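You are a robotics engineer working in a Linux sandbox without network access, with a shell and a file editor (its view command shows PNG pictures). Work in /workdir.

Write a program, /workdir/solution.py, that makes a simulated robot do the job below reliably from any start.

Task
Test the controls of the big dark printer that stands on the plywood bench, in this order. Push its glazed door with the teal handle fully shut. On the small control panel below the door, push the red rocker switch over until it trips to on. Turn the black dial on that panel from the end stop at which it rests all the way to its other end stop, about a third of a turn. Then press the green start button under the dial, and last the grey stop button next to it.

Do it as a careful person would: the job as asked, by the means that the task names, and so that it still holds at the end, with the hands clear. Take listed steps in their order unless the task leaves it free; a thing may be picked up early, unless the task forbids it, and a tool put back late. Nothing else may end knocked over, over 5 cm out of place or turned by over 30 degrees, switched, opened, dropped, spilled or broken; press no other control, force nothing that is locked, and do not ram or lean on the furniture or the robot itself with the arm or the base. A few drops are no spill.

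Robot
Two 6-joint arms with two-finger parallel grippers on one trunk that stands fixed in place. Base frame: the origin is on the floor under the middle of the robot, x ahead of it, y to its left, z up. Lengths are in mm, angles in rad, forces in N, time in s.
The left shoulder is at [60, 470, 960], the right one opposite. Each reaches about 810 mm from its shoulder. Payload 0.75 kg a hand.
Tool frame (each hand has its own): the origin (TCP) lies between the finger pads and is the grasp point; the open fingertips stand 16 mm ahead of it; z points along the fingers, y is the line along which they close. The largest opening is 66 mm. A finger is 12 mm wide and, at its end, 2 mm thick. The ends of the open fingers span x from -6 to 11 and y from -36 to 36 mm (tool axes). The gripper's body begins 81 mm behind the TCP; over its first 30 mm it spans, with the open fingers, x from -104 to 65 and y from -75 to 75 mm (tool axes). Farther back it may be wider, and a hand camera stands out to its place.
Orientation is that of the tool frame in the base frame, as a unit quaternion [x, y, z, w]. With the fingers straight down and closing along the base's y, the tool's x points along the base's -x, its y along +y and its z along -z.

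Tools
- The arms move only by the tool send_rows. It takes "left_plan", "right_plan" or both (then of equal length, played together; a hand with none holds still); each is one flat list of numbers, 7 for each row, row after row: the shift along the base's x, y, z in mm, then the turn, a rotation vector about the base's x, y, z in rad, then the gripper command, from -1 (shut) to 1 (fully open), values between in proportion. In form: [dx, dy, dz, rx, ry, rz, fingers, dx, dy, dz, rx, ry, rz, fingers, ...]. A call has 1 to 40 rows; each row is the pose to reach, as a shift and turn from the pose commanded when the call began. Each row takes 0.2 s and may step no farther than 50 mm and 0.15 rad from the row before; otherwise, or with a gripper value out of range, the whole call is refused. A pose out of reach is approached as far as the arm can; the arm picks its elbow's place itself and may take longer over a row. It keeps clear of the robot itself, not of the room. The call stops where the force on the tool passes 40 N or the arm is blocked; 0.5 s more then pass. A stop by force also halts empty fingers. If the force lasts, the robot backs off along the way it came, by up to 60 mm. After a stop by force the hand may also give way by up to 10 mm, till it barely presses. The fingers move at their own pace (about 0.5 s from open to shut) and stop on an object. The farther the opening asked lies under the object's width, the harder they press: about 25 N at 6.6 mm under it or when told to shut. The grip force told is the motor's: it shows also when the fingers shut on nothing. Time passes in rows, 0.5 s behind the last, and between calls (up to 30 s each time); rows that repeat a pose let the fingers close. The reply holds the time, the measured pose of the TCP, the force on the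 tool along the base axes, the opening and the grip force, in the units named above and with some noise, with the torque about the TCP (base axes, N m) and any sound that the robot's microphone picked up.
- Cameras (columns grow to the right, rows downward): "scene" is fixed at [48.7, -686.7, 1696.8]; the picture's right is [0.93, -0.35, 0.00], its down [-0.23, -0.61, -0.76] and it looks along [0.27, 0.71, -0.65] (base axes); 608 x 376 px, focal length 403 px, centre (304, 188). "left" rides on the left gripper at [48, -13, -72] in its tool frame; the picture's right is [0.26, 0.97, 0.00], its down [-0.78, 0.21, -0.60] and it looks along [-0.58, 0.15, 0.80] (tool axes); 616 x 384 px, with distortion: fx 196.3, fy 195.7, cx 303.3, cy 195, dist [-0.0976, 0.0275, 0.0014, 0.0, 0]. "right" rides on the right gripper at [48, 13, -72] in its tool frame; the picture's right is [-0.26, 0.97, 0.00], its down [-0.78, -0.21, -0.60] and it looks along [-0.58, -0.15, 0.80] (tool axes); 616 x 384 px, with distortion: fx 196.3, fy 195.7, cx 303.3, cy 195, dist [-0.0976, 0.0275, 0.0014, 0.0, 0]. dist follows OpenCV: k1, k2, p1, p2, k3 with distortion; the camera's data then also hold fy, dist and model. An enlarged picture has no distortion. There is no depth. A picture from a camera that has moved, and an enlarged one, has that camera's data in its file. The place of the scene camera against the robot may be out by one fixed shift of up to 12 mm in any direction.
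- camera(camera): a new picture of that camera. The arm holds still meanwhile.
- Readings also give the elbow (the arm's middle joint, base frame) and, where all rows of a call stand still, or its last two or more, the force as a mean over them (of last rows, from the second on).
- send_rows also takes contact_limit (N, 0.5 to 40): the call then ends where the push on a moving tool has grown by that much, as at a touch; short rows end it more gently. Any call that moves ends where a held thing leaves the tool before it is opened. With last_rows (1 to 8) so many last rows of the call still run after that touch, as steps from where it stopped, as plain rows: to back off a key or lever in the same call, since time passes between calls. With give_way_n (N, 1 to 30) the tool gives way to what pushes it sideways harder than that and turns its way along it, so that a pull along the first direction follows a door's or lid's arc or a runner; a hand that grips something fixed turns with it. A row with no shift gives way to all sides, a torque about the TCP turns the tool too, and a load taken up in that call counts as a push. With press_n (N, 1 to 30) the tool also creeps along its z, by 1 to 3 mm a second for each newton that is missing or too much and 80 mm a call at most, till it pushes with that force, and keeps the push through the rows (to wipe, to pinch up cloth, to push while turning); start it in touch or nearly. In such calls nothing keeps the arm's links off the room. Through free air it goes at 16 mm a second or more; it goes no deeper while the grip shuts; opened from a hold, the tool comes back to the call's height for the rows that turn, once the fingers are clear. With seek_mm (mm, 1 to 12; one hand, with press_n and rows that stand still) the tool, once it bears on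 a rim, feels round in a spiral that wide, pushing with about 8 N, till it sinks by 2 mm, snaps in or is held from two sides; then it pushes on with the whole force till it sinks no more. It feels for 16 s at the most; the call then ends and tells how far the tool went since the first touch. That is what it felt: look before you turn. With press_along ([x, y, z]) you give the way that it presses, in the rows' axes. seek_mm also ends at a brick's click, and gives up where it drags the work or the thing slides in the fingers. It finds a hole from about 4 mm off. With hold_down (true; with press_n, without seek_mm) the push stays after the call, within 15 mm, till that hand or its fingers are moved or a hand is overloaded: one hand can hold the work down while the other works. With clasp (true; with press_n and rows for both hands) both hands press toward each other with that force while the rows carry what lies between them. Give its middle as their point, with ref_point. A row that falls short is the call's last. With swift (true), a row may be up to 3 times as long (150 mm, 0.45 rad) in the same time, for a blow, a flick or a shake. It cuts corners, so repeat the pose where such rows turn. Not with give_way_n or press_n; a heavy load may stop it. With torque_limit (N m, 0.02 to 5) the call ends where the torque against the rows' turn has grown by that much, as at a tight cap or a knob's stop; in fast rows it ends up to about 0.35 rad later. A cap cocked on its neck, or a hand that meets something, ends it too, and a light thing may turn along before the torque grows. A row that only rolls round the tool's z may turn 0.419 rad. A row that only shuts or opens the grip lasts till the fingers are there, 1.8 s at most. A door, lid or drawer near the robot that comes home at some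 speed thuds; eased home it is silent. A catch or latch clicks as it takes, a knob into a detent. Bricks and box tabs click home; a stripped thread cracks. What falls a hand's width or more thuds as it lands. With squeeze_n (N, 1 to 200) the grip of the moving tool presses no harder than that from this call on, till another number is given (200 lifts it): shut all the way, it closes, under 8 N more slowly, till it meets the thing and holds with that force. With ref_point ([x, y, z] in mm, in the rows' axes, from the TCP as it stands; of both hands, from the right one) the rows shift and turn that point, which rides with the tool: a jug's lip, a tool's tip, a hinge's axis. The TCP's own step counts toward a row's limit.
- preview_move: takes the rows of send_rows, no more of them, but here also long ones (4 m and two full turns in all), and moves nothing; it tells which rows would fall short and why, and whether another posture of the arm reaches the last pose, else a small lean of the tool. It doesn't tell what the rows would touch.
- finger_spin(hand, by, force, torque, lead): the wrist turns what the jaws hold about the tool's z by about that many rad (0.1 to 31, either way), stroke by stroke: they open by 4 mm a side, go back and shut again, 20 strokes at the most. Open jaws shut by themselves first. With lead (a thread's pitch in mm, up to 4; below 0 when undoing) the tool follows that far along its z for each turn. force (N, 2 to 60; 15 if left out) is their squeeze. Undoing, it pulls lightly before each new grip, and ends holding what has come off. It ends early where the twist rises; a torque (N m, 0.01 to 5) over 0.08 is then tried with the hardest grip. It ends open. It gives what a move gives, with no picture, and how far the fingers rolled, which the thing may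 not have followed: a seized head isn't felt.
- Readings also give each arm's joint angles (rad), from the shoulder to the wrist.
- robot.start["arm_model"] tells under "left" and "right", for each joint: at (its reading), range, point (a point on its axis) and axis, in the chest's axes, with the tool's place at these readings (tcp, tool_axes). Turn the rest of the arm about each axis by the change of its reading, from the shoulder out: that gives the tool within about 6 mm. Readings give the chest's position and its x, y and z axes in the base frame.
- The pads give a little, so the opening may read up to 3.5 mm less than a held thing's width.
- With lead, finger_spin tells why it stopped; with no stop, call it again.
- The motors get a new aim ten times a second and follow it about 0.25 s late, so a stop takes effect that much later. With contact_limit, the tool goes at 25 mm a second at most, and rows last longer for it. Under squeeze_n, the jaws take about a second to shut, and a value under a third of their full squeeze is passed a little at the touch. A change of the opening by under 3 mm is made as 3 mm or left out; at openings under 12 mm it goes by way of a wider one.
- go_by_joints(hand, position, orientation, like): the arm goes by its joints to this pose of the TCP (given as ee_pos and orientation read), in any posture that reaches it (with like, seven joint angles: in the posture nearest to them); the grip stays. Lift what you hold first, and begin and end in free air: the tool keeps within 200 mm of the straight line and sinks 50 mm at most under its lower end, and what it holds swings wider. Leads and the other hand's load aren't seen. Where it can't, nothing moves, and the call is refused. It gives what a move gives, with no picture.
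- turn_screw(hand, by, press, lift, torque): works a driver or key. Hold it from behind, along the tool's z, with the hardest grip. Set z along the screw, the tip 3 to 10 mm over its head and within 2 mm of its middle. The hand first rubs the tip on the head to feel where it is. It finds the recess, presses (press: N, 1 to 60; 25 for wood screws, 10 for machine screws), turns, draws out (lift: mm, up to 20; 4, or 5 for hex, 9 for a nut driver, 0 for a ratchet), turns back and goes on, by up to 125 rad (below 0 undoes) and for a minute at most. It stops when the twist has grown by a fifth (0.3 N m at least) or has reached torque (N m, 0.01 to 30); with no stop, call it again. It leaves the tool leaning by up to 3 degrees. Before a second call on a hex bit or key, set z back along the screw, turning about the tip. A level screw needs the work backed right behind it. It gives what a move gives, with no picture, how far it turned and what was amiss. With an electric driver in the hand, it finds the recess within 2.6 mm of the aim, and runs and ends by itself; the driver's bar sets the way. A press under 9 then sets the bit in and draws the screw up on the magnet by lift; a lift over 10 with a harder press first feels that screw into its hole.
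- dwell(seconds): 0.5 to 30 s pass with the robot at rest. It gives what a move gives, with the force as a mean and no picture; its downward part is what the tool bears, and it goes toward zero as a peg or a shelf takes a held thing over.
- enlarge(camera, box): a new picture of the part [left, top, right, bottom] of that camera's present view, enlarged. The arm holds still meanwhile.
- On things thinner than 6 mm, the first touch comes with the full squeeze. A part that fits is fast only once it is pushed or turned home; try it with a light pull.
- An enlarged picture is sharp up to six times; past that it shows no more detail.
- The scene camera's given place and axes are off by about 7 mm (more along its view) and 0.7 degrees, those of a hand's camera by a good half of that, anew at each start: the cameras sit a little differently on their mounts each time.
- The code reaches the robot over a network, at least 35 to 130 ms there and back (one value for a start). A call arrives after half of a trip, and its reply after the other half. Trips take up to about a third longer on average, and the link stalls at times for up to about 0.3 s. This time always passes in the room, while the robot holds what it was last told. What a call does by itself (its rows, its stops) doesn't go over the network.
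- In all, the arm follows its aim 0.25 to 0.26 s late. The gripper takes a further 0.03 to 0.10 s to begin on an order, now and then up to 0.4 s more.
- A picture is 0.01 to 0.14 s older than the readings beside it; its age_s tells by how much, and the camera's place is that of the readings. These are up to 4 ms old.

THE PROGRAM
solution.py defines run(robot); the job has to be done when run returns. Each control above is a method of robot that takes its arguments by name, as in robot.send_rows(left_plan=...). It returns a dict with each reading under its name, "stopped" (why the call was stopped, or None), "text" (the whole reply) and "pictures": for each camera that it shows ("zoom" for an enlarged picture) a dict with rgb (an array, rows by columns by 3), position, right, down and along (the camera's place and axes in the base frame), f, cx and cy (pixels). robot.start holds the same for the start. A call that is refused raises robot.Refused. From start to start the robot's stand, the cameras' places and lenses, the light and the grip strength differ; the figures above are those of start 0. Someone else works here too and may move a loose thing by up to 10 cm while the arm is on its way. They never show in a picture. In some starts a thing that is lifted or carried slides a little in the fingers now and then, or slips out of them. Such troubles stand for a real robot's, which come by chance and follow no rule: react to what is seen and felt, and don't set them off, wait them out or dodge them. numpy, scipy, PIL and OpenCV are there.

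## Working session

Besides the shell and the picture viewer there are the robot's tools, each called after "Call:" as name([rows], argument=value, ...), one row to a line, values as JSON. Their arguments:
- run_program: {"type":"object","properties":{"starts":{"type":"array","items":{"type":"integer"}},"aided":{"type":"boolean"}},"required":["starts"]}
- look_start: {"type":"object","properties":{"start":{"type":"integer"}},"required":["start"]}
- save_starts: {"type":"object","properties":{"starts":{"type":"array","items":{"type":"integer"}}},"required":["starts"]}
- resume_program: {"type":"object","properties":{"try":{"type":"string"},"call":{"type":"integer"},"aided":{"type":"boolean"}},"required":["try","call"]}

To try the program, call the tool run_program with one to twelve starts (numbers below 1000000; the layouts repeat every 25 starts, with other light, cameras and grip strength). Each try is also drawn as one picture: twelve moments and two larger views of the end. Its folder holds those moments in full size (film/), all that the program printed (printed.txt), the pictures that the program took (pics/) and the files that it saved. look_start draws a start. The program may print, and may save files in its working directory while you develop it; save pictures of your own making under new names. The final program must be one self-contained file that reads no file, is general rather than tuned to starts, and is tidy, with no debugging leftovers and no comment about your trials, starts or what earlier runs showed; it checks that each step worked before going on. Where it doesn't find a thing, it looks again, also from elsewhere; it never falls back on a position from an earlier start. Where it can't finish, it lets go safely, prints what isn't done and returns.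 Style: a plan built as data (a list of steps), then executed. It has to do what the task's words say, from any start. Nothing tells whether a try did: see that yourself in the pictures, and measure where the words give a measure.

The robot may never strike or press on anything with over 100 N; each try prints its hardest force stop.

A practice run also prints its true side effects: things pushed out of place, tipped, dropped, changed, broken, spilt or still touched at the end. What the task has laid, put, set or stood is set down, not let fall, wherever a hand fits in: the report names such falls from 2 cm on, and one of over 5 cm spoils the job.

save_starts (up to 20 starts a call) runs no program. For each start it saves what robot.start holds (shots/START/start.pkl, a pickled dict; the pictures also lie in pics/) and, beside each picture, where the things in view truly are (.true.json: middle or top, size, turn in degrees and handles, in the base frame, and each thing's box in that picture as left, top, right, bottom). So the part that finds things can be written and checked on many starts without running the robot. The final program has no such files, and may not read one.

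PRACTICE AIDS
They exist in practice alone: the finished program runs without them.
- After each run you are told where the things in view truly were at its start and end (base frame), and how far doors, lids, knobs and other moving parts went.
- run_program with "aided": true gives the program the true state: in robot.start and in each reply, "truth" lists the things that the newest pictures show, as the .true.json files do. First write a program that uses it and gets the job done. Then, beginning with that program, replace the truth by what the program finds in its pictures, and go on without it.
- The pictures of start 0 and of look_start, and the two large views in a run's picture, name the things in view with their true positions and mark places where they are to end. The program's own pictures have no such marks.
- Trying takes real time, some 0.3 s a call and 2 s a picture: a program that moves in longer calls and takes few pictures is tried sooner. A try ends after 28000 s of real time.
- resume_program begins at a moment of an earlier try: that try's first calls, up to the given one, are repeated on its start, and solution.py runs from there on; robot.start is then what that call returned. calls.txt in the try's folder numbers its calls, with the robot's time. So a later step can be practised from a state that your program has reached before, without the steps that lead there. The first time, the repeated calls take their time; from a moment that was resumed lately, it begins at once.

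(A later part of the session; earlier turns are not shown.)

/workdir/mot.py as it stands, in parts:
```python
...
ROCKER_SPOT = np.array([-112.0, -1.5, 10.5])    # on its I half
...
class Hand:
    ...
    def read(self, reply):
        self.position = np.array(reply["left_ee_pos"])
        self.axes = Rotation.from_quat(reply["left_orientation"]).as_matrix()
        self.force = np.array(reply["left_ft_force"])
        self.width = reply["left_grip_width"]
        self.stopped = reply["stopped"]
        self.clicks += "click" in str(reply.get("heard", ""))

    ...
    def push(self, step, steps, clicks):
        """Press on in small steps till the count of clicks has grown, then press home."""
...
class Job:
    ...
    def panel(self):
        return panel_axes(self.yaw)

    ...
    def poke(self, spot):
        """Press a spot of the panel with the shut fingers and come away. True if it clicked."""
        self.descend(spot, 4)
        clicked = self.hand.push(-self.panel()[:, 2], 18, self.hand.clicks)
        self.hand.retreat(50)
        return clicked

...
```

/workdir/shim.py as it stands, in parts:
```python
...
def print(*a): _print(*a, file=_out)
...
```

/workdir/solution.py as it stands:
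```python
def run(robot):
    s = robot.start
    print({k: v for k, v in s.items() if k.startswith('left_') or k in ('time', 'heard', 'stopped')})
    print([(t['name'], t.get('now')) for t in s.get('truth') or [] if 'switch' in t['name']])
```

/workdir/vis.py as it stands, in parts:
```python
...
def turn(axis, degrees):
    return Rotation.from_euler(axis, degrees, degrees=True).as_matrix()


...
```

```bash
cd /workdir && cat mot.py && cat shim.py
```

```text
# The printer's door, in the printer's frame: origin as the panel's, x into the printer, z up.
HINGE = np.array([18.0, 350.0, 269.0])      # on the hinge line, at the height of the handle
HANDLE = np.array([-25.0, -405.5, 0.0])     # middle of the handle's bar from there, door shut
HANDLE_LENGTH = 122.0
PUSH_SPOT = np.array([0.0, -340.0, 0.0])    # on the pane beside the handle

# The left hand, in its tool frame.
FINGERTIP = np.array([3.5, 0.0, 16.0])      # middle of the shut fingers' end
ROLL_POINT = np.array([0.5, 0.0, 16.0])     # between the fingers' ends, on the wrist's axis
TIP_HALF_WIDTH = 4.9
FULL_OPENING = 66.0
FACING = np.array([[0, 1, 0], [1, 0, 0], [0, 0, -1.0]])     # tool axes square to the panel, in its frame

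# Poses near the robot, clear of the door's swing. Views are position, pitch and yaw.
STAGING = np.array([180.0, 330.0, 1170.0])
FLOOR_VIEWS = [((230, 290, 1070), 48, 0), ((220, 230, 1070), 55, -10),
               ((230, 330, 1070), 55, 10), ((220, 160, 1070), 62, -10)]
PANEL_VIEWS = [((215, 170, 1040), 25, -5), ((215, 90, 1040), 25, -10), ((215, 270, 1040), 25, 0)]
SLAB_X, SLAB_Z = 365.0, 990.0   # the hand clears the robot's own slab ahead of this x or over this z

# Where the fingertips go, in the panel's frame.
ROCKER_SPOT = np.array([-112.0, -1.5, 10.5])    # on its I half
DIAL_SPOT = np.array([0.0, 0.0, 8.0])           # round the dial, higher than the buttons
VIEW_LEVEL = -16.0                              # from here down the shut fingers hide no mark
TRAVEL_HEIGHT = 80.0
DIAL_OPENING = 35.0
OVERTURN = 20.0                                 # makes up for the pads' slip on the dial
DIAL_TOLERANCE = 1.2

ATTEMPTS = 3


class Failed(Exception):
    """An attempt at a step went wrong."""


def pointing(pitch, yaw):
    """Tool axes with the fingers pointing ahead, dipped by pitch, and the camera on top."""
    return turn("ZY", [yaw, pitch]) @ np.array([[0, 0, 1.0], [0, -1, 0], [1, 0, 0]])


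def spun(spin, axes):
    return Rotation.from_rotvec(spin).as_matrix() @ axes


def spin_between(start, end):
    return Rotation.from_matrix(end @ start.T).as_rotvec()


class Hand:
    """The left arm with its gripper and camera.

    The joints' friction makes the tool trail its command: by lag when it goes forward,
    and by lag + slack when it goes back. Each is a shift and a turn.
    """

    def __init__(self, robot):
        self.robot = robot
        self.opening = FULL_OPENING
        self.clicks = 0
        self.read(robot.start)
        self.aim, self.aim_axes = self.position, self.axes
        self.lag, self.slack = np.zeros((2, 3)), np.zeros((2, 3))
        self.wide = View(robot.start["pictures"]["left"])
        self.camera_place = (self.wide.position - self.position) @ self.axes
        self.camera_axes = self.axes.T @ self.wide.axes

    def read(self, reply):
        self.position = np.array(reply["left_ee_pos"])
        self.axes = Rotation.from_quat(reply["left_orientation"]).as_matrix()
        self.force = np.array(reply["left_ft_force"])
        self.width = reply["left_grip_width"]
        self.stopped = reply["stopped"]
        self.clicks += "click" in str(reply.get("heard", ""))

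    def send(self, shifts, spins, **limits):
        """Play rows, given as shifts and turns from the pose now commanded."""
        fingers = np.full(len(shifts), 2 * self.opening / FULL_OPENING - 1)
        self.read(self.robot.send_rows(left_plan=np.c_[shifts, spins, fingers].ravel().tolist(), **limits))
        if self.stopped:
            # The command is reset to the pose as read, which lies amid the slack.
            self.aim, self.aim_axes, self.lag = self.position, self.axes, -self.slack / 2
        else:
            self.aim, self.aim_axes = self.aim + shifts[-1], spun(spins[-1], self.aim_axes)

    def shift(self, shift, spin=(0, 0, 0), stride=20.0, swing=0.1, **limits):
        rows = max(np.linalg.norm(shift) / stride, np.linalg.norm(spin) / swing, 1)
        rows = min(int(np.ceil(rows)), 39)
        parts = np.minimum(np.arange(1, rows + 2) / rows, 1)
        self.send(np.outer(parts, shift), np.outer(parts, spin), **limits)

    def move(self, position, axes, slack=0.0):
        """Go straight to a pose through free air, allowing for this share of the slack."""
        shift, spin = self.lag + slack * self.slack
        self.shift(position + shift - self.aim, spin_between(self.aim_axes, spun(spin, axes)))
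        if self.stopped:
            raise Failed(f"the hand met something on its way ({self.stopped})")

    def trail(self):
        return np.array([self.aim - self.position, spin_between(self.axes, self.aim_axes)])

    def advance(self, position, axes):
        """Move forward to a pose and learn the lag from how far it was missed."""
        self.move(position, axes)
        self.lag += 0.7 * (self.trail() - self.lag)

    def retreat(self, distance):
        """Take up the slack, which ends any push, and draw the fingers straight back."""
        position, axes = self.position, self.axes
        self.move(position, axes, slack=1)
        self.move(position - distance * axes[:, 2], axes, slack=1)

    def grip(self, opening):
        self.opening = opening
        self.send(np.zeros((4, 3)), np.zeros((4, 3)))

    def push(self, step, steps, clicks):
        """Press on in small steps till the count of clicks has grown, then press home."""
        for _ in range(steps):
            if self.clicks > clicks or self.stopped:
                break
            # Close under the force stop, much of which is friction, one longer stroke has to do it.
            self.shift(step * (5 if np.linalg.norm(self.force) > 36 else 1))
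        for _ in range(4):
            if self.stopped or np.linalg.norm(self.force) > 33:
                break
            self.shift(step / 2)
        return self.clicks > clicks

    def look(self, points=None):
        """An undistorted picture: the whole field, or enlarged around points in the camera's axes."""
        size = np.array(self.wide.rgb.shape[1::-1])
        low, high = np.array([0.15, 0.0]) * size, np.array([0.85, 0.7]) * size
        if points is not None:
            pixels = self.wide.pixels(points)
            low, high = np.clip(pixels.min(axis=0), 0, size - 40), np.clip(pixels.max(axis=0), 40, size)
        box = [int(v) for v in (*low, *high)]
        return View(self.robot.enlarge(camera="left", box=box)["pictures"]["zoom"])

    def to_camera(self, points):
        return (points - self.camera_place) @ self.camera_axes


def camera_from_fingertips(view, hand):
    """Where the camera is in the tool frame, from the upper corners of both open fingertips, or None."""
    grey = cv2.GaussianBlur(view.rgb.mean(axis=2).astype(np.uint8), (0, 0), 0.8)
    grid = np.dstack(np.indices(grey.shape)[::-1])
    corners, found = [], []
    for side in (-1, 1):
        corner = FINGERTIP + (TIP_HALF_WIDTH, side * hand.width / 2, 0)
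        middle, over, inside = view.pixels(hand.to_camera(corner + [(0, 0, 0), (1, 0, 0), (0, -side, 0)]))
        near = np.linalg.norm(grid - middle, axis=2) < 0.17 * view.matrix[0, 0]
        level = cv2.threshold(grey[near], 0, 1, cv2.THRESH_OTSU)[0]
        dark = cv2.morphologyEx(np.uint8(near & (grey <= level)), cv2.MORPH_OPEN, np.ones((3, 3)))
        if not dark.any():
            return None
        index = cv2.connectedComponents(dark)[1]
        finger = grid[index == np.bincount(index[index > 0]).argmax()]
        corners.append(corner)
        found.append(finger[(finger @ (unit(over - middle) + unit(inside - middle))).argmax()])
    rays = view.rays(found) @ hand.camera_axes.T
    fit = least_squares(lambda place: np.cross(corners - place, rays).ravel(), hand.camera_place)
    DBG.update(fingers=(fit.x, np.abs(fit.fun).max(), found))
    return fit.x if np.abs(fit.fun).max() < 0.8 and np.linalg.norm(fit.x - hand.camera_place) < 18 else None


class Job:
    """What is known of the printer, and the steps. Each step raises Failed unless it worked."""

    def __init__(self, robot):
        self.hand = Hand(robot)
        self.seen = None        # latest sighting of the panel
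        self.yaw = 0.0          # of the printer
        self.origin = None      # of the panel, where the arm's readings put it
        self.lean = np.eye(3)   # turns the tool's axes as read into its true axes
        self.track = []         # the TCP at each close look: as seen, as read
        self.dial_stop = None   # the end stop to which the dial is to go

    def panel(self):
        return panel_axes(self.yaw)

    def camera(self):
        """The hand camera's place and true axes."""
        axes = self.lean @ self.hand.axes
        return self.hand.position + axes @ self.hand.camera_place, axes @ self.hand.camera_axes

    def expected(self):
        place, axes = self.camera()
        return Sighting((self.origin - place) @ axes, axes.T @ self.panel(), self.seen.rocker, self.seen.dial)

    def adopt(self, seen):
        """Tie the panel to the arm's readings. Close looks give its yaw from the way the hand has gone."""
        hand = self.hand
        self.seen = seen
        in_tool = hand.camera_axes @ seen.axes
        tcp = -(hand.camera_place + hand.camera_axes @ seen.origin) @ in_tool
        right = hand.axes @ in_tool[:, 0]
        self.yaw = np.degrees(np.arctan2(right[0], -right[1]))
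        if tcp[2] < 2 * TRAVEL_HEIGHT:
            self.track.append((panel_axes(0) @ tcp, hand.position))
            true, read = ((p - p.mean(axis=0))[:, :2] @ (1, 1j) for p in map(np.array, zip(*self.track)))
            self.yaw = np.degrees(np.angle(np.vdot(true, read) + 200 * np.exp(1j * np.radians(self.yaw))))
        self.lean = self.panel() @ (hand.axes @ in_tool).T
        self.origin = hand.position - self.panel() @ tcp

    def sight(self, guess):
        """Enlarge the place where the panel should be and measure it there."""
        middle = PANEL_CORNERS.mean(axis=0)
        view = self.hand.look(guess.to_camera(middle + (PANEL_CORNERS - middle) * (1 + guess.origin[2] / 1500)))
        for start, side in product((guess, *colour_guesses(view, guess.axes)), (1, -1)):
            start.rocker = side * np.copysign(ROCKER_THROW, guess.rocker)
            seen = fit_panel(view, start)
            if seen:
                self.adopt(seen)
                return True
        return False

    def locate(self):
        """Measure the panel where it is expected, or else search the whole field for it."""
        if self.seen and self.sight(self.expected()):
            return True
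        view = self.hand.look()
        return any(self.sight(guess) for guess in colour_guesses(view, view.axes.T @ self.panel()))

    def on_door(self, point, angle):
        return self.origin + turn("z", self.yaw) @ (HINGE + turn("z", -angle) @ point)

    def door_angle(self):
        """How far the door stands open, from its teal handle, or None."""
        view = self.hand.look()
        place, axes = self.camera()
        for patch in view.patches("teal", 150)[:3]:
            rays = view.rays(patch) @ axes.T
            rays /= np.linalg.norm(rays[:, :2], axis=1, keepdims=True)
            low, high = np.percentile(rays[:, 2], (0.3, 99.7))
            middle = np.median(rays[np.abs(rays[:, 2] - (low + high) / 2) < (high - low) / 4], axis=0)
            handle = place + np.r_[middle[:2], (low + high) / 2] * HANDLE_LENGTH / (high - low)
            angles = np.arange(-6, 50, 0.25)
            misses = [np.linalg.norm(self.on_door(HANDLE, a) - handle) for a in angles]
            DBG.update(handle=(handle, len(patch), angles[np.argmin(misses)], min(misses)))
            if min(misses) < 35:
                return angles[np.argmin(misses)]
        return None

    def over(self, spot, height, roll=0.0, point=FINGERTIP):
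        """The pose that puts a point of the hand at this height over a spot of the panel."""
        axes = self.panel() @ FACING @ turn("z", roll)
        return self.origin + self.panel() @ (*spot[:2], height) - axes @ point, self.lean.T @ axes

    def survey(self, across):
        """Measure the panel from close by, if possible at this place across it."""
        for spot in ((across, VIEW_LEVEL), (-40, VIEW_LEVEL), (-75, VIEW_LEVEL - 8)):
            self.hand.move(*self.over(spot, TRAVEL_HEIGHT), slack=1)
            self.hand.advance(*self.over(spot, TRAVEL_HEIGHT - 18))
            if self.locate():
                return
        raise Failed("the panel was not recognised from close by")

    def descend(self, spot, gap, roll=0.0, point=FINGERTIP):
        """Close in on a spot in shrinking steps, till the gap is left."""
        self.hand.move(*self.over(spot, TRAVEL_HEIGHT, roll, point), slack=1)
        for height in (48, 32, 20, 11, 5, 0):
            self.hand.advance(*self.over(spot, spot[2] + gap + height, roll, point))

    def poke(self, spot):
        """Press a spot of the panel with the shut fingers and come away. True if it clicked."""
        self.descend(spot, 4)
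        clicked = self.hand.push(-self.panel()[:, 2], 18, self.hand.clicks)
        self.hand.retreat(50)
        return clicked

    def measure_fingers(self):
        hand = self.hand
        hand.move(STAGING, hand.axes)
        hand.move(STAGING, pointing(90, 90))
        around = FINGERTIP + np.array(list(product((-15, 20), (-46, 46), (0,))))
        places = []
        for position, pitch, yaw in FLOOR_VIEWS:
            hand.move(np.array(position), pointing(pitch, yaw))
            place = camera_from_fingertips(hand.look(hand.to_camera(around)), hand)
            if place is not None:
                for other in places:
                    if np.linalg.norm(place - other) < 1.5:
                        hand.camera_place = (place + other) / 2
                        return
                places.append(place)
        raise Failed("no two pictures agreed on them")

    def find_panel(self):
        for position, pitch, yaw in PANEL_VIEWS:
            self.hand.move(np.array(position), pointing(pitch, yaw))
            if self.locate():
                return
        raise Failed("it is not in view")

    def shut_door(self):
        hand = self.hand
        for aside, yaw in ((130, -15), (180, -25), (90, -5)):
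            hand.move(self.on_door(HANDLE, 0) * (0, 1, 1) + (190, aside, 30), pointing(0, yaw))
            angle = self.door_angle()
            if angle is not None:
                break
        else:
            raise Failed("its handle was not found")
        hand.opening = 0
        axes = pointing(10, self.yaw - 28)
        arc = np.array([self.on_door(PUSH_SPOT, a) - axes @ FINGERTIP for a in np.linspace(angle + 9, 4.5, 28)])
        hand.move(arc[0], self.lean.T @ axes)
        clicks = hand.clicks
        hand.send(arc - arc[0], np.zeros_like(arc))
        # Slanting toward the hinge, the arm swings instead of stretching, with far less friction.
        clicked = hand.push(2.5 * turn("z", self.yaw + 35)[:, 0], 36, clicks)
        hand.retreat(60)
        if not clicked:
            raise Failed("its catch did not click")

    def face_panel(self):
        hand = self.hand
        spot = (0, VIEW_LEVEL)
        position, axes = self.over(spot, TRAVEL_HEIGHT)
        hand.move(position + (0, 0, 170), axes)
        hand.move(position, axes)
        if not self.locate():
            self.survey(-40)
        for height in (65, 52, 40):
            hand.advance(*self.over(spot, height))
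        forward = hand.trail()
        hand.move(*self.over(spot, TRAVEL_HEIGHT + 5))
        hand.slack = hand.trail() - forward

    def switch_on(self):
        self.survey(ROCKER_SPOT[0])
        self.poke(ROCKER_SPOT)
        self.survey(DIAL_SPOT[0])
        if self.seen.rocker < ROCKER_THROW / 3:
            raise Failed("the rocker has not tripped")

    def turn_dial(self):
        hand = self.hand
        self.dial_stop = self.dial_stop or -np.copysign(DIAL_THROW, self.seen.dial)
        sweep = self.dial_stop - self.seen.dial + np.copysign(OVERTURN, self.dial_stop)
        hand.opening = DIAL_OPENING
        self.descend(DIAL_SPOT, 0, -sweep / 2, ROLL_POINT)
        hand.move(hand.position, hand.axes, slack=0.5)
        hand.grip(0)
        if abs(hand.width - 2 * DIAL_RADIUS) < 4:
            hand.shift((0, 0, 0), hand.axes[:, 2] * np.radians(sweep), swing=0.065, torque_limit=0.5)
        hand.grip(DIAL_OPENING)
        hand.retreat(50)
        hand.opening = 0
        self.survey(DIAL_SPOT[0])
        if abs(self.seen.dial - self.dial_stop) > DIAL_TOLERANCE:
            raise Failed("its pointer is short of the end stop")

    def press(self, button):
        self.survey(BUTTONS[button][0])
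        if not self.poke(BUTTONS[button]):
            raise Failed("it did not click")

    def check(self):
        self.survey(DIAL_SPOT[0])
        if self.seen.rocker < ROCKER_THROW / 3 or abs(self.seen.dial - self.dial_stop) > 2 * DIAL_TOLERANCE:
            raise Failed("one of them has moved")

    def let_go(self):
        """Come free of the printer, as far as the robot's slab allows."""
        hand = self.hand
        if hand.opening == 0 and hand.width > DIAL_RADIUS:
            hand.grip(DIAL_OPENING)
        if hand.position[0] > SLAB_X:
            hand.retreat(min(hand.position[0] - SLAB_X, 60))

    def withdraw(self):
        hand = self.hand
        self.let_go()
        x, y, z = hand.position
        hand.move(np.array([x, y, max(z, SLAB_Z)]), hand.axes)
        hand.move(np.array([min(x, 260), y, max(z, SLAB_Z)]), hand.axes)


PLAN = [
    ("find the fingertips in the hand camera", Job.measure_fingers),
    ("find the control panel", Job.find_panel),
    ("push the door shut", Job.shut_door),
    ("go down to the panel", Job.face_panel),
    ("switch the power on", Job.switch_on),
    ("turn the dial to its other end stop", Job.turn_dial),
    ("press the start button", Job.press, "start"),
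    ("press the stop button", Job.press, "stop"),
    ("check that switch and dial have stayed", Job.check),
    ("take the hand away", Job.withdraw),
]


def tried(job, name, action, *arguments):
    """Make one attempt at a step. True if it worked."""
    try:
        action(job, *arguments)
    except (Failed, job.hand.robot.Refused) as reason:
        print(f"Could not {name}: {reason}.")
        return False
    return True


def run(robot):
    job = Job(robot)
    for number, step in enumerate(PLAN):
        for _ in range(ATTEMPTS):
            if tried(job, *step):
                break
            tried(job, "let go", Job.let_go)
        else:
            tried(job, *PLAN[-1])
            print("Not done:", "; ".join(name for name, *_ in PLAN[number:-1] or PLAN[-1:]))
            return
    print("All steps are done.")


import pickle as _pickle
DBG = {}
np.set_printoptions(precision=2, suppress=True, linewidth=200)
_J = []
_print = print
_out = open('debug.txt', 'w')
def print(*a): _print(*a, file=_out)
class Spy:
    def __init__(s, robot):
        s._r = robot; s.start = robot.start; s.Refused = robot.Refused; s.log = []; s.last = robot.start; s.n = 0
    def __getattr__(s, name):
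        def call(**k):
            r = getattr(s._r, name)(**k); s.n += 1
            if 'left_ee_pos' in r:
                s.last = r
                tip = ''
                if _J and _J[0].origin is not None:
                    j = _J[0]; ax = j.lean @ Rotation.from_quat(r['left_orientation']).as_matrix()
                    t = (np.array(r['left_ee_pos']) + ax @ FINGERTIP - j.origin) @ j.panel()
                    if t[2] < 125 and t[1] < 60: tip = 'x %.0f tip %s Fp %s Tz %.2f' % (r['left_ee_pos'][0], t.round(1), (np.array(r['left_ft_force']) @ j.panel()).round(1), np.array(r['left_torque']) @ ax[:, 2])
                print('  #%d' % s.n, 't', r['time'], tip or 'p %s F %s' % (r['left_ee_pos'], r['left_ft_force']), 'w', r['left_grip_width'], r['left_grip_force'], 'j6', r['left_joint angles'][6], r.get('heard', ''), (r['stopped'] or '')[:110])
            elif r.get('pictures'):
                s.log.append([s.n, {k: v for k, v in s.last.items() if k.startswith('left_')}, r['pictures'], r.get('truth'), None])
                if r.get('truth'):
                    print('  #%d' % s.n, 'truth', {t['name'][14:]: t['now'] for t in r['truth'] if t['name'].startswith('bench printer') and 'now' in t and ('door' in t['name'] or 'butt' in t['name'] or 'dial' in t['name'] or 'switch' in t['name'])})
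            return r
        return call
def _after(owner, name, fn):
    old = getattr(owner, name) if not isinstance(owner, dict) else owner[name]
    def new(*a, **k):
        r = old(*a, **k); fn(r, *a); return r
    if isinstance(owner, dict): owner[name] = new
    else: setattr(owner, name, new)
def _seen(r, j, seen):
    j.hand.robot.log[-1][4] = (seen.origin, seen.axes, seen.rocker, seen.dial, DBG['used'], DBG['good'], DBG['rays'])
    print('SEEN yaw %.2f' % j.yaw, 'origin', j.origin, 'lean', Rotation.from_matrix(j.lean).as_rotvec(degrees=True), 'rocker %.1f dial %.1f' % (seen.rocker, seen.dial))
_after(Job, '__init__', lambda r, j, *a: _J.append(j))
_after(Job, 'adopt', _seen)
_after(Job, 'door_angle', lambda r, *a: print('HANDLE', DBG.pop('handle', None)))
_after(Hand, 'push', lambda r, *a: print('PUSH', r))
_after(globals(), 'camera_from_fingertips', lambda r, *a: print('FINGERS', DBG.pop('fingers', None)))
_after(globals(), 'fit_panel', lambda r, *a: print('  fit', r is not None, DBG.pop('miss', None), ''.join(str(int(u)) for u in DBG.get('used', []))))
def _named(name, f):
    def g(*a):
        print('STEP', name); r = f(*a); h = a[0].hand; print('STEP done; lag', h.lag[0] @ a[0].panel(), np.degrees(h.lag[1]), 'slack', h.slack[0] @ a[0].panel(), np.degrees(h.slack[1])); return r
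    return g
PLAN = [(s[0], _named(s[0], s[1]), *s[2:]) for s in PLAN]
_run = run
def run(robot):
    spy = Spy(robot)
    try:
        _run(spy)
    finally:
        _pickle.dump(spy.log, open('log.pkl', 'wb'))
        _out.close(); _print(''.join(l for l in open('debug.txt') if l.startswith(('Could', 'Not done', 'All'))))
```

```bash
cd /workdir && ls; ls -d */ | head -50; ls runs 2>/dev/null | tail -30
```

```text
ba.py
base.py
body.py
c109.py
colours.py
coltest.py
coltest2.py
debug.txt
faults.py
final_candidate.py
fitroll.py
ident.py
kin.py
meas.py
meas2.py
mont.py
mot.py
mot_014.py
mot_old.py
pics
refine.py
refit.py
runs
shim.py
shots
show.py
solution.py
start0
t1.py
tab.py
tealtest.py
v
vis.py
vis_014.py
vis_old.py
vis_wb.py
wide.pkl
pics/
runs/
shots/
start0/
v/
015_start19
015_start22
015_start23
015_start27
015_start35
016_start14
016_start16
016_start20
016_start22
016_start35
016_start37
016_start48
016_start9
017_start19
017_start2
018_start100
018_start101
018_start102
018_start103
018_start104
018_start105
018_start107
018_start108
018_start109
018_start110
018_start111
019_start111
020_start111
021_start111
022_start111
```

```bash
cd /workdir && for r in 016_start14 016_start35 016_start22; do echo == $r; awk '/STEP switch the power/,/STEP turn the dial/' runs/$r/debug.txt | cut -c1-170; done; cat runs/022_start111/printed.txt | head -80
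```

```text
== 016_start14
STEP switch the power on
  #46 t 64.4 x 410 tip [-110.1   -9.6   84.2] Fp [ 10.5 -10.4  -8. ] Tz -0.05 w 0.0 19.7 j6 -0.424  
  #47 t 65.6 x 428 tip [-110.1  -14.2   64.4] Fp [-8.5  4.5  8.5] Tz -0.06 w 0.0 20.9 j6 -0.417  
  fit True [0.04 0.19 0.24 0.09 0.59 0.36 0.05 0.02 0.26] 111111111
SEEN yaw -1.42 origin [506.92  37.41 847.62] lean [1.62 1.64 0.58] rocker -11.5 dial -59.8
  #49 t 67.2 x 417 tip [-111.9    4.9   81.2] Fp [ 9.9 -9.8 -9. ] Tz 0.03 w 0.0 20.4 j6 -0.452  
  #50 t 68.4 x 432 tip [-112.1   -0.1   63.5] Fp [-8.1  4.   7.7] Tz -0.09 w 0.0 19.7 j6 -0.45  
  #51 t 69.4 x 448 tip [-112.3   -2.6   46.7] Fp [-9.   5.5  9.1] Tz -0.04 w 0.0 20.2 j6 -0.447  
  #52 t 70.3 x 460 tip [-111.8   -1.4   34.3] Fp [-8.   4.4  9.5] Tz -0.11 w 0.0 20.0 j6 -0.447  
  #53 t 71.3 x 468 tip [-112.9   -2.    25.3] Fp [-8.5  5.1 10.5] Tz -0.06 w 0.0 20.1 j6 -0.447  
  #54 t 72.3 x 474 tip [-112.    -2.1   19.4] Fp [-8.3  5.2  9.3] Tz -0.10 w 0.0 20.4 j6 -0.45  
  #55 t 73.3 x 478 tip [-111.2   -2.1   15. ] Fp [-7.5  4.7  9.3] Tz -0.12 w 0.0 20.8 j6 -0.454  
  #56 t 74.3 x 480 tip [-111.1   -1.4   13.5] Fp [-8.6  4.5  9.7] Tz -0.11 w 0.0 20.0 j6 -0.456  
  #57 t 75.3 x 480 tip [-111.6   -2.1   12.8] Fp [-7.8  3.   9. ] Tz -0.05 w 0.0 19.9 j6 -0.456  
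  #58 t 76.2 x 482 tip [-111.    -1.8   11.5] Fp [-9.4  6.2 10.3] Tz -0.10 w 0.0 20.2 j6 -0.456  
  #59 t 77.2 x 483 tip [-111.1   -1.8   10.7] Fp [-9.9  4.8 12. ] Tz 0.00 w 0.0 20.3 j6 -0.456  
  #60 t 78.2 x 483 tip [-111.    -1.7   10.5] Fp [-12.1   4.8  15.2] Tz -0.01 w 0.0 20.1 j6 -0.456  
  #61 t 79.1 x 483 tip [-110.9   -1.7   10.3] Fp [-12.9   4.1  18.1] Tz -0.01 w 0.0 20.4 j6 -0.457  
  #62 t 80.1 x 483 tip [-110.7   -1.7   10. ] Fp [-14.9   6.4  20.9] Tz -0.01 w 0.0 19.6 j6 -0.457  
  #63 t 81.1 x 486 tip [-111.    -0.2    7.8] Fp [-11.3   4.7  18.2] Tz -0.06 w 0.0 19.5 j6 -0.457  
  #64 t 82.1 x 487 tip [-110.5    0.2    7. ] Fp [-11.5   6.4  16. ] Tz -0.06 w 0.0 19.8 j6 -0.459 click 
  #65 t 83.0 x 487 tip [-110.5    0.1    6.9] Fp [-11.1   6.6  21. ] Tz 0.02 w 0.0 20.2 j6 -0.459  
  #66 t 84.0 x 487 tip [-110.4    0.1    6.9] Fp [-11.8   6.9  21.5] Tz 0.02 w 0.0 21.0 j6 -0.459  
  #67 t 85.0 x 487 tip [-110.4    0.1    6.8] Fp [-11.1   5.3  21.9] Tz 0.05 w 0.0 20.0 j6 -0.459  
  #68 t 86.0 x 487 tip [-110.4    0.1    6.8] Fp [-13.4   6.6  26.4] Tz 0.05 w 0.0 19.8 j6 -0.459  
PUSH True
  #69 t 87.2 x 486 tip [-111.7   -0.     7.2] Fp [ 5.9 -9.5 -7.5] Tz 0.04 w 0.0 20.0 j6 -0.463  
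  #70 t 88.5 x 440 tip [-109.9    3.4   56.1] Fp [  9.9  -8.4 -10.9] Tz 0.11 w 0.0 20.3 j6 -0.456  
  #71 t 90.5 x 411 tip [ 0.2  1.2 82.7] Fp [-13.5   5.2   5. ] Tz 0.02 w 0.0 20.1 j6 -0.703  
  #72 t 91.7 x 427 tip [  0.2 -17.4  60.8] Fp [-12.1   5.1   9.2] Tz -0.10 w 0.0 19.9 j6 -0.717  
  fit True [0.23 0.07 0.07 0.16 0.05 0.06 0.04 0.17 0.05] 111111111
SEEN yaw -1.24 origin [507.67  39.57 850.04] lean [1.45 1.52 0.22] rocker 11.1 dial -59.9
STEP done; lag [-0.18  3.87 -4.3 ] [-0.4  -1.18  0.57] slack [ 0.43 17.8   6.53] [-2.05 -0.66  0.25]
STEP turn the dial to its other end stop
== 016_start35
STEP switch the power on
  #49 t 68.3 x 363 tip [-111.3   -8.3   85.1] Fp [ 12.2 -10.1  -5.2] Tz -0.02 w 0.0 25.8 j6 -0.387  
  #50 t 69.6 x 383 tip [-113.7  -11.9   63. ] Fp [-9.9  5.   7.9] Tz -0.04 w 0.0 25.8 j6 -0.365  
  fit True [0.07 0.2  0.2  0.05 0.32 0.07 0.02 0.05 0.26] 111111111
SEEN yaw -0.72 origin [462.2   48.25 846.49] lean [ 1.17  1.62 -0.11] rocker -11.5 dial -59.8
  #52 t 71.4 x 369 tip [-110.7    1.6   81.7] Fp [10.1 -8.6 -8.8] Tz 0.03 w 0.0 25.9 j6 -0.417  
  #53 t 72.6 x 387 tip [-110.    -1.4   62.4] Fp [-4.6  2.9  4.7] Tz -0.03 w 0.0 26.4 j6 -0.412  
  #54 t 73.7 x 401 tip [-112.7   -1.3   47.7] Fp [-8.7  4.9  8. ] Tz -0.03 w 0.0 26.1 j6 -0.408  
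  #55 t 74.7 x 414 tip [-111.2   -1.    34.7] Fp [-9.6  3.5  8.2] Tz -0.09 w 0.0 25.6 j6 -0.408  
  #56 t 75.7 x 422 tip [-110.9   -0.3   25.9] Fp [-9.2  4.7  7.8] Tz 0.01 w 0.0 26.2 j6 -0.421  
  #57 t 76.8 x 427 tip [-111.8   -2.4   20.1] Fp [-9.3  3.9  9. ] Tz -0.06 w 0.0 26.1 j6 -0.421  
  #58 t 77.8 x 433 tip [-112.8   -2.    14.5] Fp [-9.   4.5  8.7] Tz -0.02 w 0.0 25.7 j6 -0.41  
  #59 t 78.9 x 434 tip [-112.7   -1.6   13.4] Fp [-9.   4.1  9.2] Tz -0.04 w 0.0 25.9 j6 -0.41  
  #60 t 80.0 x 435 tip [-112.9   -3.1   11.9] Fp [-9.   5.1  9.2] Tz -0.03 w 0.0 25.2 j6 -0.41  
  #61 t 81.0 x 436 tip [-113.2   -2.3   10.5] Fp [-8.5  4.2  8.2] Tz -0.00 w 0.0 25.9 j6 -0.408  
  #62 t 82.0 x 437 tip [-113.1   -2.3   10.4] Fp [-10.1   5.3  11.9] Tz 0.05 w 0.0 25.9 j6 -0.408  
  #63 t 83.1 x 437 tip [-113.1   -2.2   10.2] Fp [-13.    4.1  15.9] Tz 0.02 w 0.0 25.6 j6 -0.408  
  #64 t 84.2 x 437 tip [-113.1   -2.2   10.1] Fp [-14.5   6.5  20.8] Tz -0.03 w 0.0 26.7 j6 -0.408  
  #65 t 85.2 x 439 tip [-113.2   -0.9    8.1] Fp [-11.3   5.9  15.1] Tz 0.01 w 0.0 25.4 j6 -0.408  
  #66 t 86.3 x 439 tip [-113.2   -1.     7.9] Fp [-14.    8.9  20.9] Tz 0.00 w 0.0 26.0 j6 -0.408  
  #67 t 87.3 x 441 tip [-112.5   -0.1    6.8] Fp [-14.3   7.4  20. ] Tz -0.02 w 0.0 26.6 j6 -0.408 click 
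  #68 t 88.3 x 441 tip [-112.4   -0.2    6.7] Fp [-14.7   8.   22.8] Tz 0.03 w 0.0 26.3 j6 -0.408  
  #69 t 89.4 x 441 tip [-112.4   -0.2    6.6] Fp [-12.8   7.6  21.6] Tz 0.09 w 0.0 25.4 j6 -0.408  
  #70 t 90.5 x 441 tip [-112.4   -0.2    6.6] Fp [-18.1   8.3  27.6] Tz 0.03 w 0.0 25.6 j6 -0.41  
PUSH True
  #71 t 91.5 x 440 tip [-112.6   -0.7    7.3] Fp [10.  -8.8 -8.8] Tz -0.06 w 0.0 25.8 j6 -0.407  
  #72 t 93.0 x 394 tip [-112.5   -0.2   55.7] Fp [ 9.7 -8.5 -9.9] Tz 0.03 w 0.0 25.8 j6 -0.405  
  #73 t 95.0 x 365 tip [-1.1 -6.1 82.3] Fp [-14.2   5.4   3.9] Tz -0.00 w 0.0 26.1 j6 -0.656  
  #74 t 96.3 x 384 tip [ -0.5 -18.2  59.7] Fp [-13.4   4.8   7.2] Tz -0.08 w 0.0 25.6 j6 -0.667  
  fit True [0.07 0.06 0.12 0.11 0.07 0.17 0.08 0.06 0.07] 111111111
SEEN yaw -0.68 origin [462.42  49.42 847.24] lean [ 1.24  1.78 -0.4 ] rocker 12.4 dial -59.9
STEP done; lag [ 6.3   1.23 -4.4 ] [-0.99 -0.96 -1.06] slack [-0.27 11.67  7.02] [-1.21 -0.53  0.19]
STEP turn the dial to its other end stop
== 016_start22
STEP switch the power on
  #50 t 67.6 x 466 tip [-108.7   -9.1   84.4] Fp [13.6 -8.6 -9. ] Tz -0.02 w 0.0 25.6 j6 -0.616  
  #51 t 68.8 x 485 tip [-112.9  -13.4   63.2] Fp [-10.4   3.8  10.1] Tz -0.08 w 0.0 25.8 j6 -0.606  
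  fit True [0.43 0.21 0.3  0.14 0.23 0.26 0.08 0.16 0.15] 111111111
SEEN yaw 0.26 origin [567.56  10.18 845.37] lean [-0.18  1.41 -0.88] rocker -11.0 dial -60.4
  #53 t 70.6 x 474 tip [-108.8    3.8   80.8] Fp [ 12.2  -8.3 -11. ] Tz 0.07 w 0.0 25.6 j6 -0.658  
  #54 t 71.8 x 491 tip [-111.7   -0.9   62.2] Fp [-10.3   4.1  10.2] Tz -0.02 w 0.0 25.7 j6 -0.654  
  #55 t 72.8 x 505 tip [-112.5   -1.8   46.9] Fp [-10.9   3.6  11. ] Tz -0.09 w 0.0 25.5 j6 -0.654  
  #56 t 73.8 x 516 tip [-111.8   -2.3   34.9] Fp [-11.1   3.5  10.8] Tz -0.09 w 0.0 25.8 j6 -0.661  
  #57 t 74.7 x 526 tip [-111.5   -1.4   25.8] Fp [-11.2   3.5  11.8] Tz -0.15 w 0.0 26.3 j6 -0.677  
  #58 t 75.7 x 532 tip [-112.    -1.9   19.3] Fp [-10.5   3.9  11.5] Tz -0.10 w 0.0 25.5 j6 -0.684  
  #59 t 76.7 x 537 tip [-112.5   -1.8   13.6] Fp [-11.    3.5  10.8] Tz -0.12 w 0.0 25.9 j6 -0.688  
  #60 t 77.7 x 538 tip [-111.9   -1.7   12.9] Fp [-9.8  4.1 12.5] Tz -0.14 w 0.0 25.6 j6 -0.689  
  #61 t 78.7 x 538 tip [-111.4   -1.5   12.3] Fp [-10.8   5.2  11.4] Tz -0.07 w 0.0 25.9 j6 -0.691  
  #62 t 79.7 x 540 tip [-112.    -2.1   10.6] Fp [-10.8   4.   11.4] Tz -0.16 w 0.0 25.6 j6 -0.691  
  #63 t 80.6 x 541 tip [-112.5   -1.7    9.8] Fp [-9.4  3.8 11.5] Tz -0.13 w 0.0 25.2 j6 -0.693  
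  #64 t 81.6 x 541 tip [-112.4   -1.5    9.7] Fp [-11.3   3.5  12.8] Tz -0.06 w 0.0 26.0 j6 -0.693  
  #65 t 82.6 x 543 tip [-112.3   -0.4    8.1] Fp [-13.1   4.6  14.5] Tz -0.08 w 0.0 25.9 j6 -0.696  
  #66 t 83.6 x 543 tip [-112.3   -0.2    7.7] Fp [-11.4   4.   14.4] Tz -0.12 w 0.0 25.6 j6 -0.696  
  #67 t 84.6 x 545 tip [-111.5   -0.2    6.3] Fp [-13.    3.9  16.5] Tz 0.00 w 0.0 26.0 j6 -0.7 click 
  #68 t 85.5 x 545 tip [-111.4   -0.2    6.3] Fp [-11.3   3.7  16.5] Tz 0.05 w 0.0 25.6 j6 -0.7  
  #69 t 86.5 x 545 tip [-111.2   -0.2    6.2] Fp [-11.    2.9  17.4] Tz 0.09 w 0.0 25.8 j6 -0.7  
  #70 t 87.5 x 545 tip [-111.1   -0.2    6.1] Fp [-17.4   4.8  23.4] Tz 0.12 w 0.0 25.6 j6 -0.702  
  #71 t 88.5 x 545 tip [-111.2   -0.3    6.1] Fp [-16.2   4.5  21.8] Tz 0.13 w 0.0 25.5 j6 -0.702  
PUSH True
  #72 t 89.7 x 544 tip [-112.2   -2.1    6.9] Fp [-0.3 -7.8 -2.5] Tz 0.01 w 0.0 25.8 j6 -0.714  
  #73 t 91.0 x 498 tip [-106.3    2.3   55.3] Fp [ 12.4  -7.2 -12.9] Tz 0.11 w 0.0 25.2 j6 -0.688  
  #74 t 93.0 x 471 tip [ 2.1  4.1 84.2] Fp [-18.8   3.5   8.1] Tz 0.03 w 0.0 25.5 j6 -0.956  
  #75 t 94.2 x 487 tip [ -0.3 -16.7  61.6] Fp [-17.1   4.8  10.7] Tz -0.08 w 0.0 25.7 j6 -0.967  
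  fit True [0.45 0.34 0.01 0.02 0.05 0.14 0.16 0.09 0.15] 111111111
SEEN yaw 0.39 origin [568.08  11.29 843.11] lean [-0.16  1.29 -0.82] rocker 12.0 dial -60.0
STEP done; lag [ 3.69  6.55 -3.06] [-0.82 -1.49 -0.07] slack [ 3.56 19.26  7.71] [-2.07 -0.39  0.61]
STEP turn the dial to its other end stop
{'stopped': 'stopped in row 2 (left hand): the force on the tool passed its limit at 58 N (the readings are from after the stop); the commanded pose is now the measured one', 'time': 92.0, 'left_ee_pos': [484.7, 165.0, 843.8], 'left_orientation': [0.797, 0.027, 0.603, 0.013], 'left_ft_force': [-5.9, 0.7, 3.7], 'left_torque': [0.12, -0.19, 0.08], 'left_grip_width': 0.0, 'left_grip_force': 0.1, 'left_joint angles': [0.923, 0.675, 0.0, 1.936, -1.998, 1.023, -0.445], 'left_elbow': [201.0, 282.8, 1156.9], 'heard': 'click'}
[('bench printer power switch', 12.0)]
```

```bash
cd /workdir && cp mot.py mot_018.py && python - <<'E'
s=open('mot.py').read()
s=s.replace('''PANEL_VIEWS = [((215, 170, 1040), 25, -5), ((215, 90, 1040), 25, -10), ((215, 270, 1040), 25, 0)]
''','''PANEL_VIEWS = [((215, 170, 1040), 33, -5), ((215, 90, 1040), 33, -10),
               ((230, 0, 1060), 33, 5), ((215, 270, 1040), 28, 0)]
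''')
s=s.replace('''ROCKER_SPOT = np.array([-112.0, -1.5, 10.5])    # on its I half
''','''ROCKER_SPOT = np.array([-112.0, -2.0, 10.5])    # on its I half
ROCKER_SLANT = 30.0                             # up the panel, along the arc of that half
''')
s=s.replace('''    def poke(self, spot):
''','''    def poke(self, spot, slant=0.0):
''')
s=s.replace('''clicked = self.hand.push(-self.panel()[:, 2], 18, self.hand.clicks)''','''clicked = self.hand.push(self.panel() @ turn("x", slant) @ (0, 0, -1), 20, self.hand.clicks)''')
s=s.replace("self.poke(ROCKER_SPOT)","self.poke(ROCKER_SPOT, ROCKER_SLANT)")
open('mot.py','w').write(s)
import numpy as np
from scipy.spatial.transform import Rotation
print(Rotation.from_euler('x',30,degrees=True).as_matrix()@(0,0,-1))
E
cat vis.py mot.py shim.py > solution.py && python -c "import solution"; diff mot.py mot_018.py
```

```text
[ 0.         0.5       -0.8660254]
20,21c20
< PANEL_VIEWS = [((215, 170, 1040), 33, -5), ((215, 90, 1040), 33, -10),
<                ((230, 0, 1060), 33, 5), ((215, 270, 1040), 28, 0)]
---
> PANEL_VIEWS = [((215, 170, 1040), 25, -5), ((215, 90, 1040), 25, -10), ((215, 270, 1040), 25, 0)]
25,26c24
< ROCKER_SPOT = np.array([-112.0, -2.0, 10.5])    # on its I half
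< ROCKER_SLANT = 30.0                             # up the panel, along the arc of that half
---
> ROCKER_SPOT = np.array([-112.0, -1.5, 10.5])    # on its I half
269c267
<     def poke(self, spot, slant=0.0):
---
>     def poke(self, spot):
272c270
<         clicked = self.hand.push(self.panel() @ turn("x", slant) @ (0, 0, -1), 20, self.hand.clicks)
---
>         clicked = self.hand.push(-self.panel()[:, 2], 18, self.hand.clicks)
337c335
<         self.poke(ROCKER_SPOT, ROCKER_SLANT)
---
>         self.poke(ROCKER_SPOT)
```

Call:
run_program(starts=[109,111,35,22])

```text
start 109: the program ran to its end; ended at 193 s after 147 calls; force stops 0; side effects: none; picture: runs/023_start109/film.png
truly, at the start (base frame, mm): bench printer door middle [439.0, 258.0, 1142.0], turned to 25.0 degrees (shut 0.0, open 120.0); bench printer file dial middle [501.0, 104.0, 846.0], turned to -60.0 degrees (shut -60.0, open 60.0); bench printer stop button middle [502.0, 93.0, 820.0], slid to -0.0 (shut 0.0, open 2.0); lower left cabinet door middle [490.0, -468.0, 1094.0], turned to 0.0 degrees (shut 0.0, open 112.0); printer two door middle [540.0, -441.0, 1095.0], turned to 0.0 degrees (shut 0.0, open 88.0)
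truly, at the end (base frame, mm): bench printer door middle [530.0, 239.0, 1142.0], turned to 0.0 degrees (shut 0.0, open 120.0); bench printer power switch middle [504.0, 216.0, 834.0], turned to 12.0 degrees (shut -12.0, open 12.0); bench printer file dial middle [501.0, 104.0, 846.0], turned to 60.0 degrees (shut -60.0, open 60.0); bench printer start button middle [502.0, 114.0, 820.0], slid to -0.0 (shut 0.0, open 2.0); bench printer stop button middle [502.0, 93.0, 820.0], slid to -0.0 (shut 0.0, open 2.0); lower left cabinet door middle [490.0, -468.0, 1094.0], turned to 0.0 degrees (shut 0.0, open 112.0); printer two door middle [540.0, -441.0, 1095.0], turned to 0.0 degrees (shut 0.0, open 88.0); memory stick middle [523.0, 54.0, 851.0], turned 90.0 degrees
truly, parts that move: bench printer door turns from 0 (shut) to 120 (open) degrees: 25 at the start, 0 to 25 on the way, 0 at the end; bench printer file dial turns from -60 (shut) to 60 (open) degrees: -60 at the start, -60 to 60 on the way, 60 at the end; bench printer stop button slides from 0 (shut) to 2 (open) mm: -0 at the start, -0 to 2 on the way, -0 at the end; lower left cabinet door turns from 0 (shut) to 112 (open) degrees: 0 at the start, 0 to 0 on the way, 0 at the end; printer two door turns from 0 (shut) to 88 (open) degrees: 0 at the start, 0 to 0 on the way, 0 at the end; bench printer start button slides from 0 (shut) to 2 (open) mm: -0 at the start, -0 to 2 on the way, -0 at the end; bench printer power switch turns from -12 (shut) to 12 (open) degrees: -12 at the start, -12 to 12 on the way, 12 at the end; printer two print head slides from -216 (shut) to 26 (open) mm: 0 at the start, 0 to 0 on the way, 0 at the end
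All steps are done.

start 111: the program ran to its end; ended at 189 s after 146 calls; force stops 0; side effects: none; picture: runs/023_start111/film.png
truly, at the start (base frame, mm): bench printer door middle [439.0, 208.0, 1142.0], turned to 25.0 degrees (shut 0.0, open 120.0); bench printer power switch middle [503.0, 166.0, 832.0], turned to -12.0 degrees (shut -12.0, open 12.0); bench printer file dial middle [501.0, 54.0, 846.0], turned to -60.0 degrees (shut -60.0, open 60.0); bench printer start button middle [502.0, 64.0, 820.0], slid to -0.0 (shut 0.0, open 2.0); bench printer stop button middle [502.0, 43.0, 820.0], slid to -0.0 (shut 0.0, open 2.0); lower left cabinet door middle [490.0, -518.0, 1094.0], turned to 0.0 degrees (shut 0.0, open 112.0); printer two door middle [540.0, -491.0, 1095.0], turned to 0.0 degrees (shut 0.0, open 88.0); printer two print head middle [685.0, -581.0, 1240.0], slid to 0.0 (shut -216.0, open 26.0)
truly, at the end (base frame, mm): bench printer door middle [530.0, 189.0, 1142.0], turned to -0.0 degrees (shut 0.0, open 120.0); bench printer power switch middle [504.0, 166.0, 834.0], turned to 12.0 degrees (shut -12.0, open 12.0); bench printer file dial middle [501.0, 54.0, 846.0], turned to 60.0 degrees (shut -60.0, open 60.0); bench printer start button middle [502.0, 64.0, 820.0], slid to -0.0 (shut 0.0, open 2.0); bench printer stop button middle [502.0, 43.0, 820.0], slid to -0.0 (shut 0.0, open 2.0); lower left cabinet door middle [490.0, -518.0, 1094.0], turned to 0.0 degrees (shut 0.0, open 112.0); printer two door middle [540.0, -491.0, 1095.0], turned to 0.0 degrees (shut 0.0, open 88.0); memory stick middle [523.0, 4.0, 851.0], turned 90.0 degrees; printer two print head middle [685.0, -581.0, 1240.0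], slid to 0.0 (shut -216.0, open 26.0)
truly, parts that move: bench printer door turns from 0 (shut) to 120 (open) degrees: 25 at the start, 0 to 25 on the way, -0 at the end; bench printer power switch turns from -12 (shut) to 12 (open) degrees: -12 at the start, -12 to 12 on the way, 12 at the end; bench printer file dial turns from -60 (shut) to 60 (open) degrees: -60 at the start, -60 to 60 on the way, 60 at the end; bench printer start button slides from 0 (shut) to 2 (open) mm: -0 at the start, -0 to 2 on the way, -0 at the end; bench printer stop button slides from 0 (shut) to 2 (open) mm: -0 at the start, -0 to 2 on the way, -0 at the end; lower left cabinet door turns from 0 (shut) to 112 (open) degrees: 0 at the start, 0 to 0 on the way, 0 at the end; printer two door turns from 0 (shut) to 88 (open) degrees: 0 at the start, 0 to 0 on the way, 0 at the end; printer two print head slides from -216 (shut) to 26 (open) mm: 0 at the start, 0 to 0 on the way, 0 at the end
All steps are done.

start 35: the program ran to its end; ended at 186 s after 143 calls; force stops 0; side effects: none; picture: runs/023_start35/film.png
truly, at the start (base frame, mm): bench printer door middle [389.0, 208.0, 1142.0], turned to 25.0 degrees (shut 0.0, open 120.0); bench printer power switch middle [453.0, 166.0, 832.0], turned to -12.0 degrees (shut -12.0, open 12.0); bench printer file dial middle [451.0, 54.0, 846.0], turned to -60.0 degrees (shut -60.0, open 60.0); bench printer start button middle [452.0, 64.0, 820.0], slid to -0.0 (shut 0.0, open 2.0); bench printer stop button middle [452.0, 43.0, 820.0], slid to -0.0 (shut 0.0, open 2.0); lower left cabinet door middle [440.0, -518.0, 1094.0], turned to 0.0 degrees (shut 0.0, open 112.0); printer two door middle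 [490.0, -491.0, 1095.0], turned to 0.0 degrees (shut 0.0, open 88.0); printer two print head middle [635.0, -581.0, 1240.0], slid to 0.0 (shut -216.0, open 26.0); bench printer print head middle [590.0, 61.0, 1317.0], slid to 0.0 (shut -280.0, open 15.0); bench printer gantry middle [625.0, 193.0, 1297.0], slid to 0.0 (shut -35.0, open 325.0); printer two heated bed middle [675.0, -473.0, 935.0], slid to -0.0 (shut -54.0, open 214.0)
truly, at the end (base frame, mm): bench printer door middle [480.0, 189.0, 1142.0], turned to 0.0 degrees (shut 0.0, open 120.0); bench printer power switch middle [454.0, 166.0, 834.0], turned to 12.0 degrees (shut -12.0, open 12.0); bench printer file dial middle [451.0, 54.0, 846.0], turned to 60.0 degrees (shut -60.0, open 60.0); bench printer start button middle [452.0, 64.0, 820.0], slid to -0.0 (shut 0.0, open 2.0); bench printer stop button middle [452.0, 43.0, 820.0], slid to -0.0 (shut 0.0, open 2.0); lower left cabinet door middle [440.0, -518.0, 1094.0], turned to 0.0 degrees (shut 0.0, open 112.0); printer two door middle [490.0, -491.0, 1095.0], turned to 0.0 degrees (shut 0.0, open 88.0); memory stick middle [473.0, 4.0, 851.0], turned 90.0 degrees; printer two print head middle [635.0, -581.0, 1240.0], slid to 0.0 (shut -216.0, open 26.0); printer two heated bed middle [675.0, -473.0, 935.0], slid to -0.0 (shut -54.0, open 214.0)
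truly, parts that move: bench printer door turns from 0 (shut) to 120 (open) degrees: 25 at the start, 0 to 25 on the way, 0 at the end; bench printer power switch turns from -12 (shut) to 12 (open) degrees: -12 at the start, -12 to 12 on the way, 12 at the end; bench printer file dial turns from -60 (shut) to 60 (open) degrees: -60 at the start, -60 to 60 on the way, 60 at the end; bench printer start button slides from 0 (shut) to 2 (open) mm: -0 at the start, -0 to 2 on the way, -0 at the end; bench printer stop button slides from 0 (shut) to 2 (open) mm: -0 at the start, -0 to 2 on the way, -0 at the end; lower left cabinet door turns from 0 (shut) to 112 (open) degrees: 0 at the start, 0 to 0 on the way, 0 at the end; printer two door turns from 0 (shut) to 88 (open) degrees: 0 at the start, 0 to 0 on the way, 0 at the end; printer two print head slides from -216 (shut) to 26 (open) mm: 0 at the start, 0 to 0 on the way, 0 at the end
All steps are done.

start 22: the program ran to its end; ended at 179 s after 142 calls; force stops 0; side effects: none; picture: runs/023_start22/film.png
truly, at the start (base frame, mm): bench printer door middle [489.0, 158.0, 1142.0], turned to 25.0 degrees (shut 0.0, open 120.0); bench printer power switch middle [553.0, 116.0, 832.0], turned to -12.0 degrees (shut -12.0, open 12.0); bench printer file dial middle [551.0, 4.0, 846.0], turned to -60.0 degrees (shut -60.0, open 60.0); bench printer start button middle [552.0, 14.0, 820.0], slid to -0.0 (shut 0.0, open 2.0); bench printer stop button middle [552.0, -7.0, 820.0], slid to -0.0 (shut 0.0, open 2.0); lower left cabinet door middle [540.0, -568.0, 1094.0], turned to 0.0 degrees (shut 0.0, open 112.0); printer two door middle [590.0, -541.0, 1095.0], turned to 0.0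 degrees (shut 0.0, open 88.0)
truly, at the end (base frame, mm): bench printer door middle [580.0, 139.0, 1142.0], turned to 0.0 degrees (shut 0.0, open 120.0); bench printer power switch middle [554.0, 116.0, 834.0], turned to 12.0 degrees (shut -12.0, open 12.0); bench printer file dial middle [551.0, 4.0, 846.0], turned to 60.0 degrees (shut -60.0, open 60.0); bench printer start button middle [552.0, 14.0, 820.0], slid to -0.0 (shut 0.0, open 2.0); bench printer stop button middle [552.0, -7.0, 820.0], slid to -0.0 (shut 0.0, open 2.0); lower left cabinet door middle [540.0, -568.0, 1094.0], turned to 0.0 degrees (shut 0.0, open 112.0); printer two door middle [590.0, -541.0, 1095.0], turned to 0.0 degrees (shut 0.0, open 88.0); memory stick middle [572.0, -46.0, 851.0], turned 90.0 degrees
truly, parts that move: bench printer door turns from 0 (shut) to 120 (open) degrees: 25 at the start, 0 to 25 on the way, 0 at the end; bench printer power switch turns from -12 (shut) to 12 (open) degrees: -12 at the start, -12 to 12 on the way, 12 at the end; bench printer file dial turns from -60 (shut) to 60 (open) degrees: -60 at the start, -60 to 60 on the way, 60 at the end; bench printer start button slides from 0 (shut) to 2 (open) mm: -0 at the start, -0 to 2 on the way, -0 at the end; bench printer stop button slides from 0 (shut) to 2 (open) mm: -0 at the start, -0 to 2 on the way, -0 at the end; lower left cabinet door turns from 0 (shut) to 112 (open) degrees: 0 at the start, 0 to 0 on the way, 0 at the end; printer two door turns from 0 (shut) to 88 (open) degrees: 0 at the start, 0 to 0 on the way, 0 at the end; bench printer print head slides from -280 (shut) to 15 (open) mm: 0 at the start, 0 to 0 on the way, 0 at the end
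All steps are done.
```

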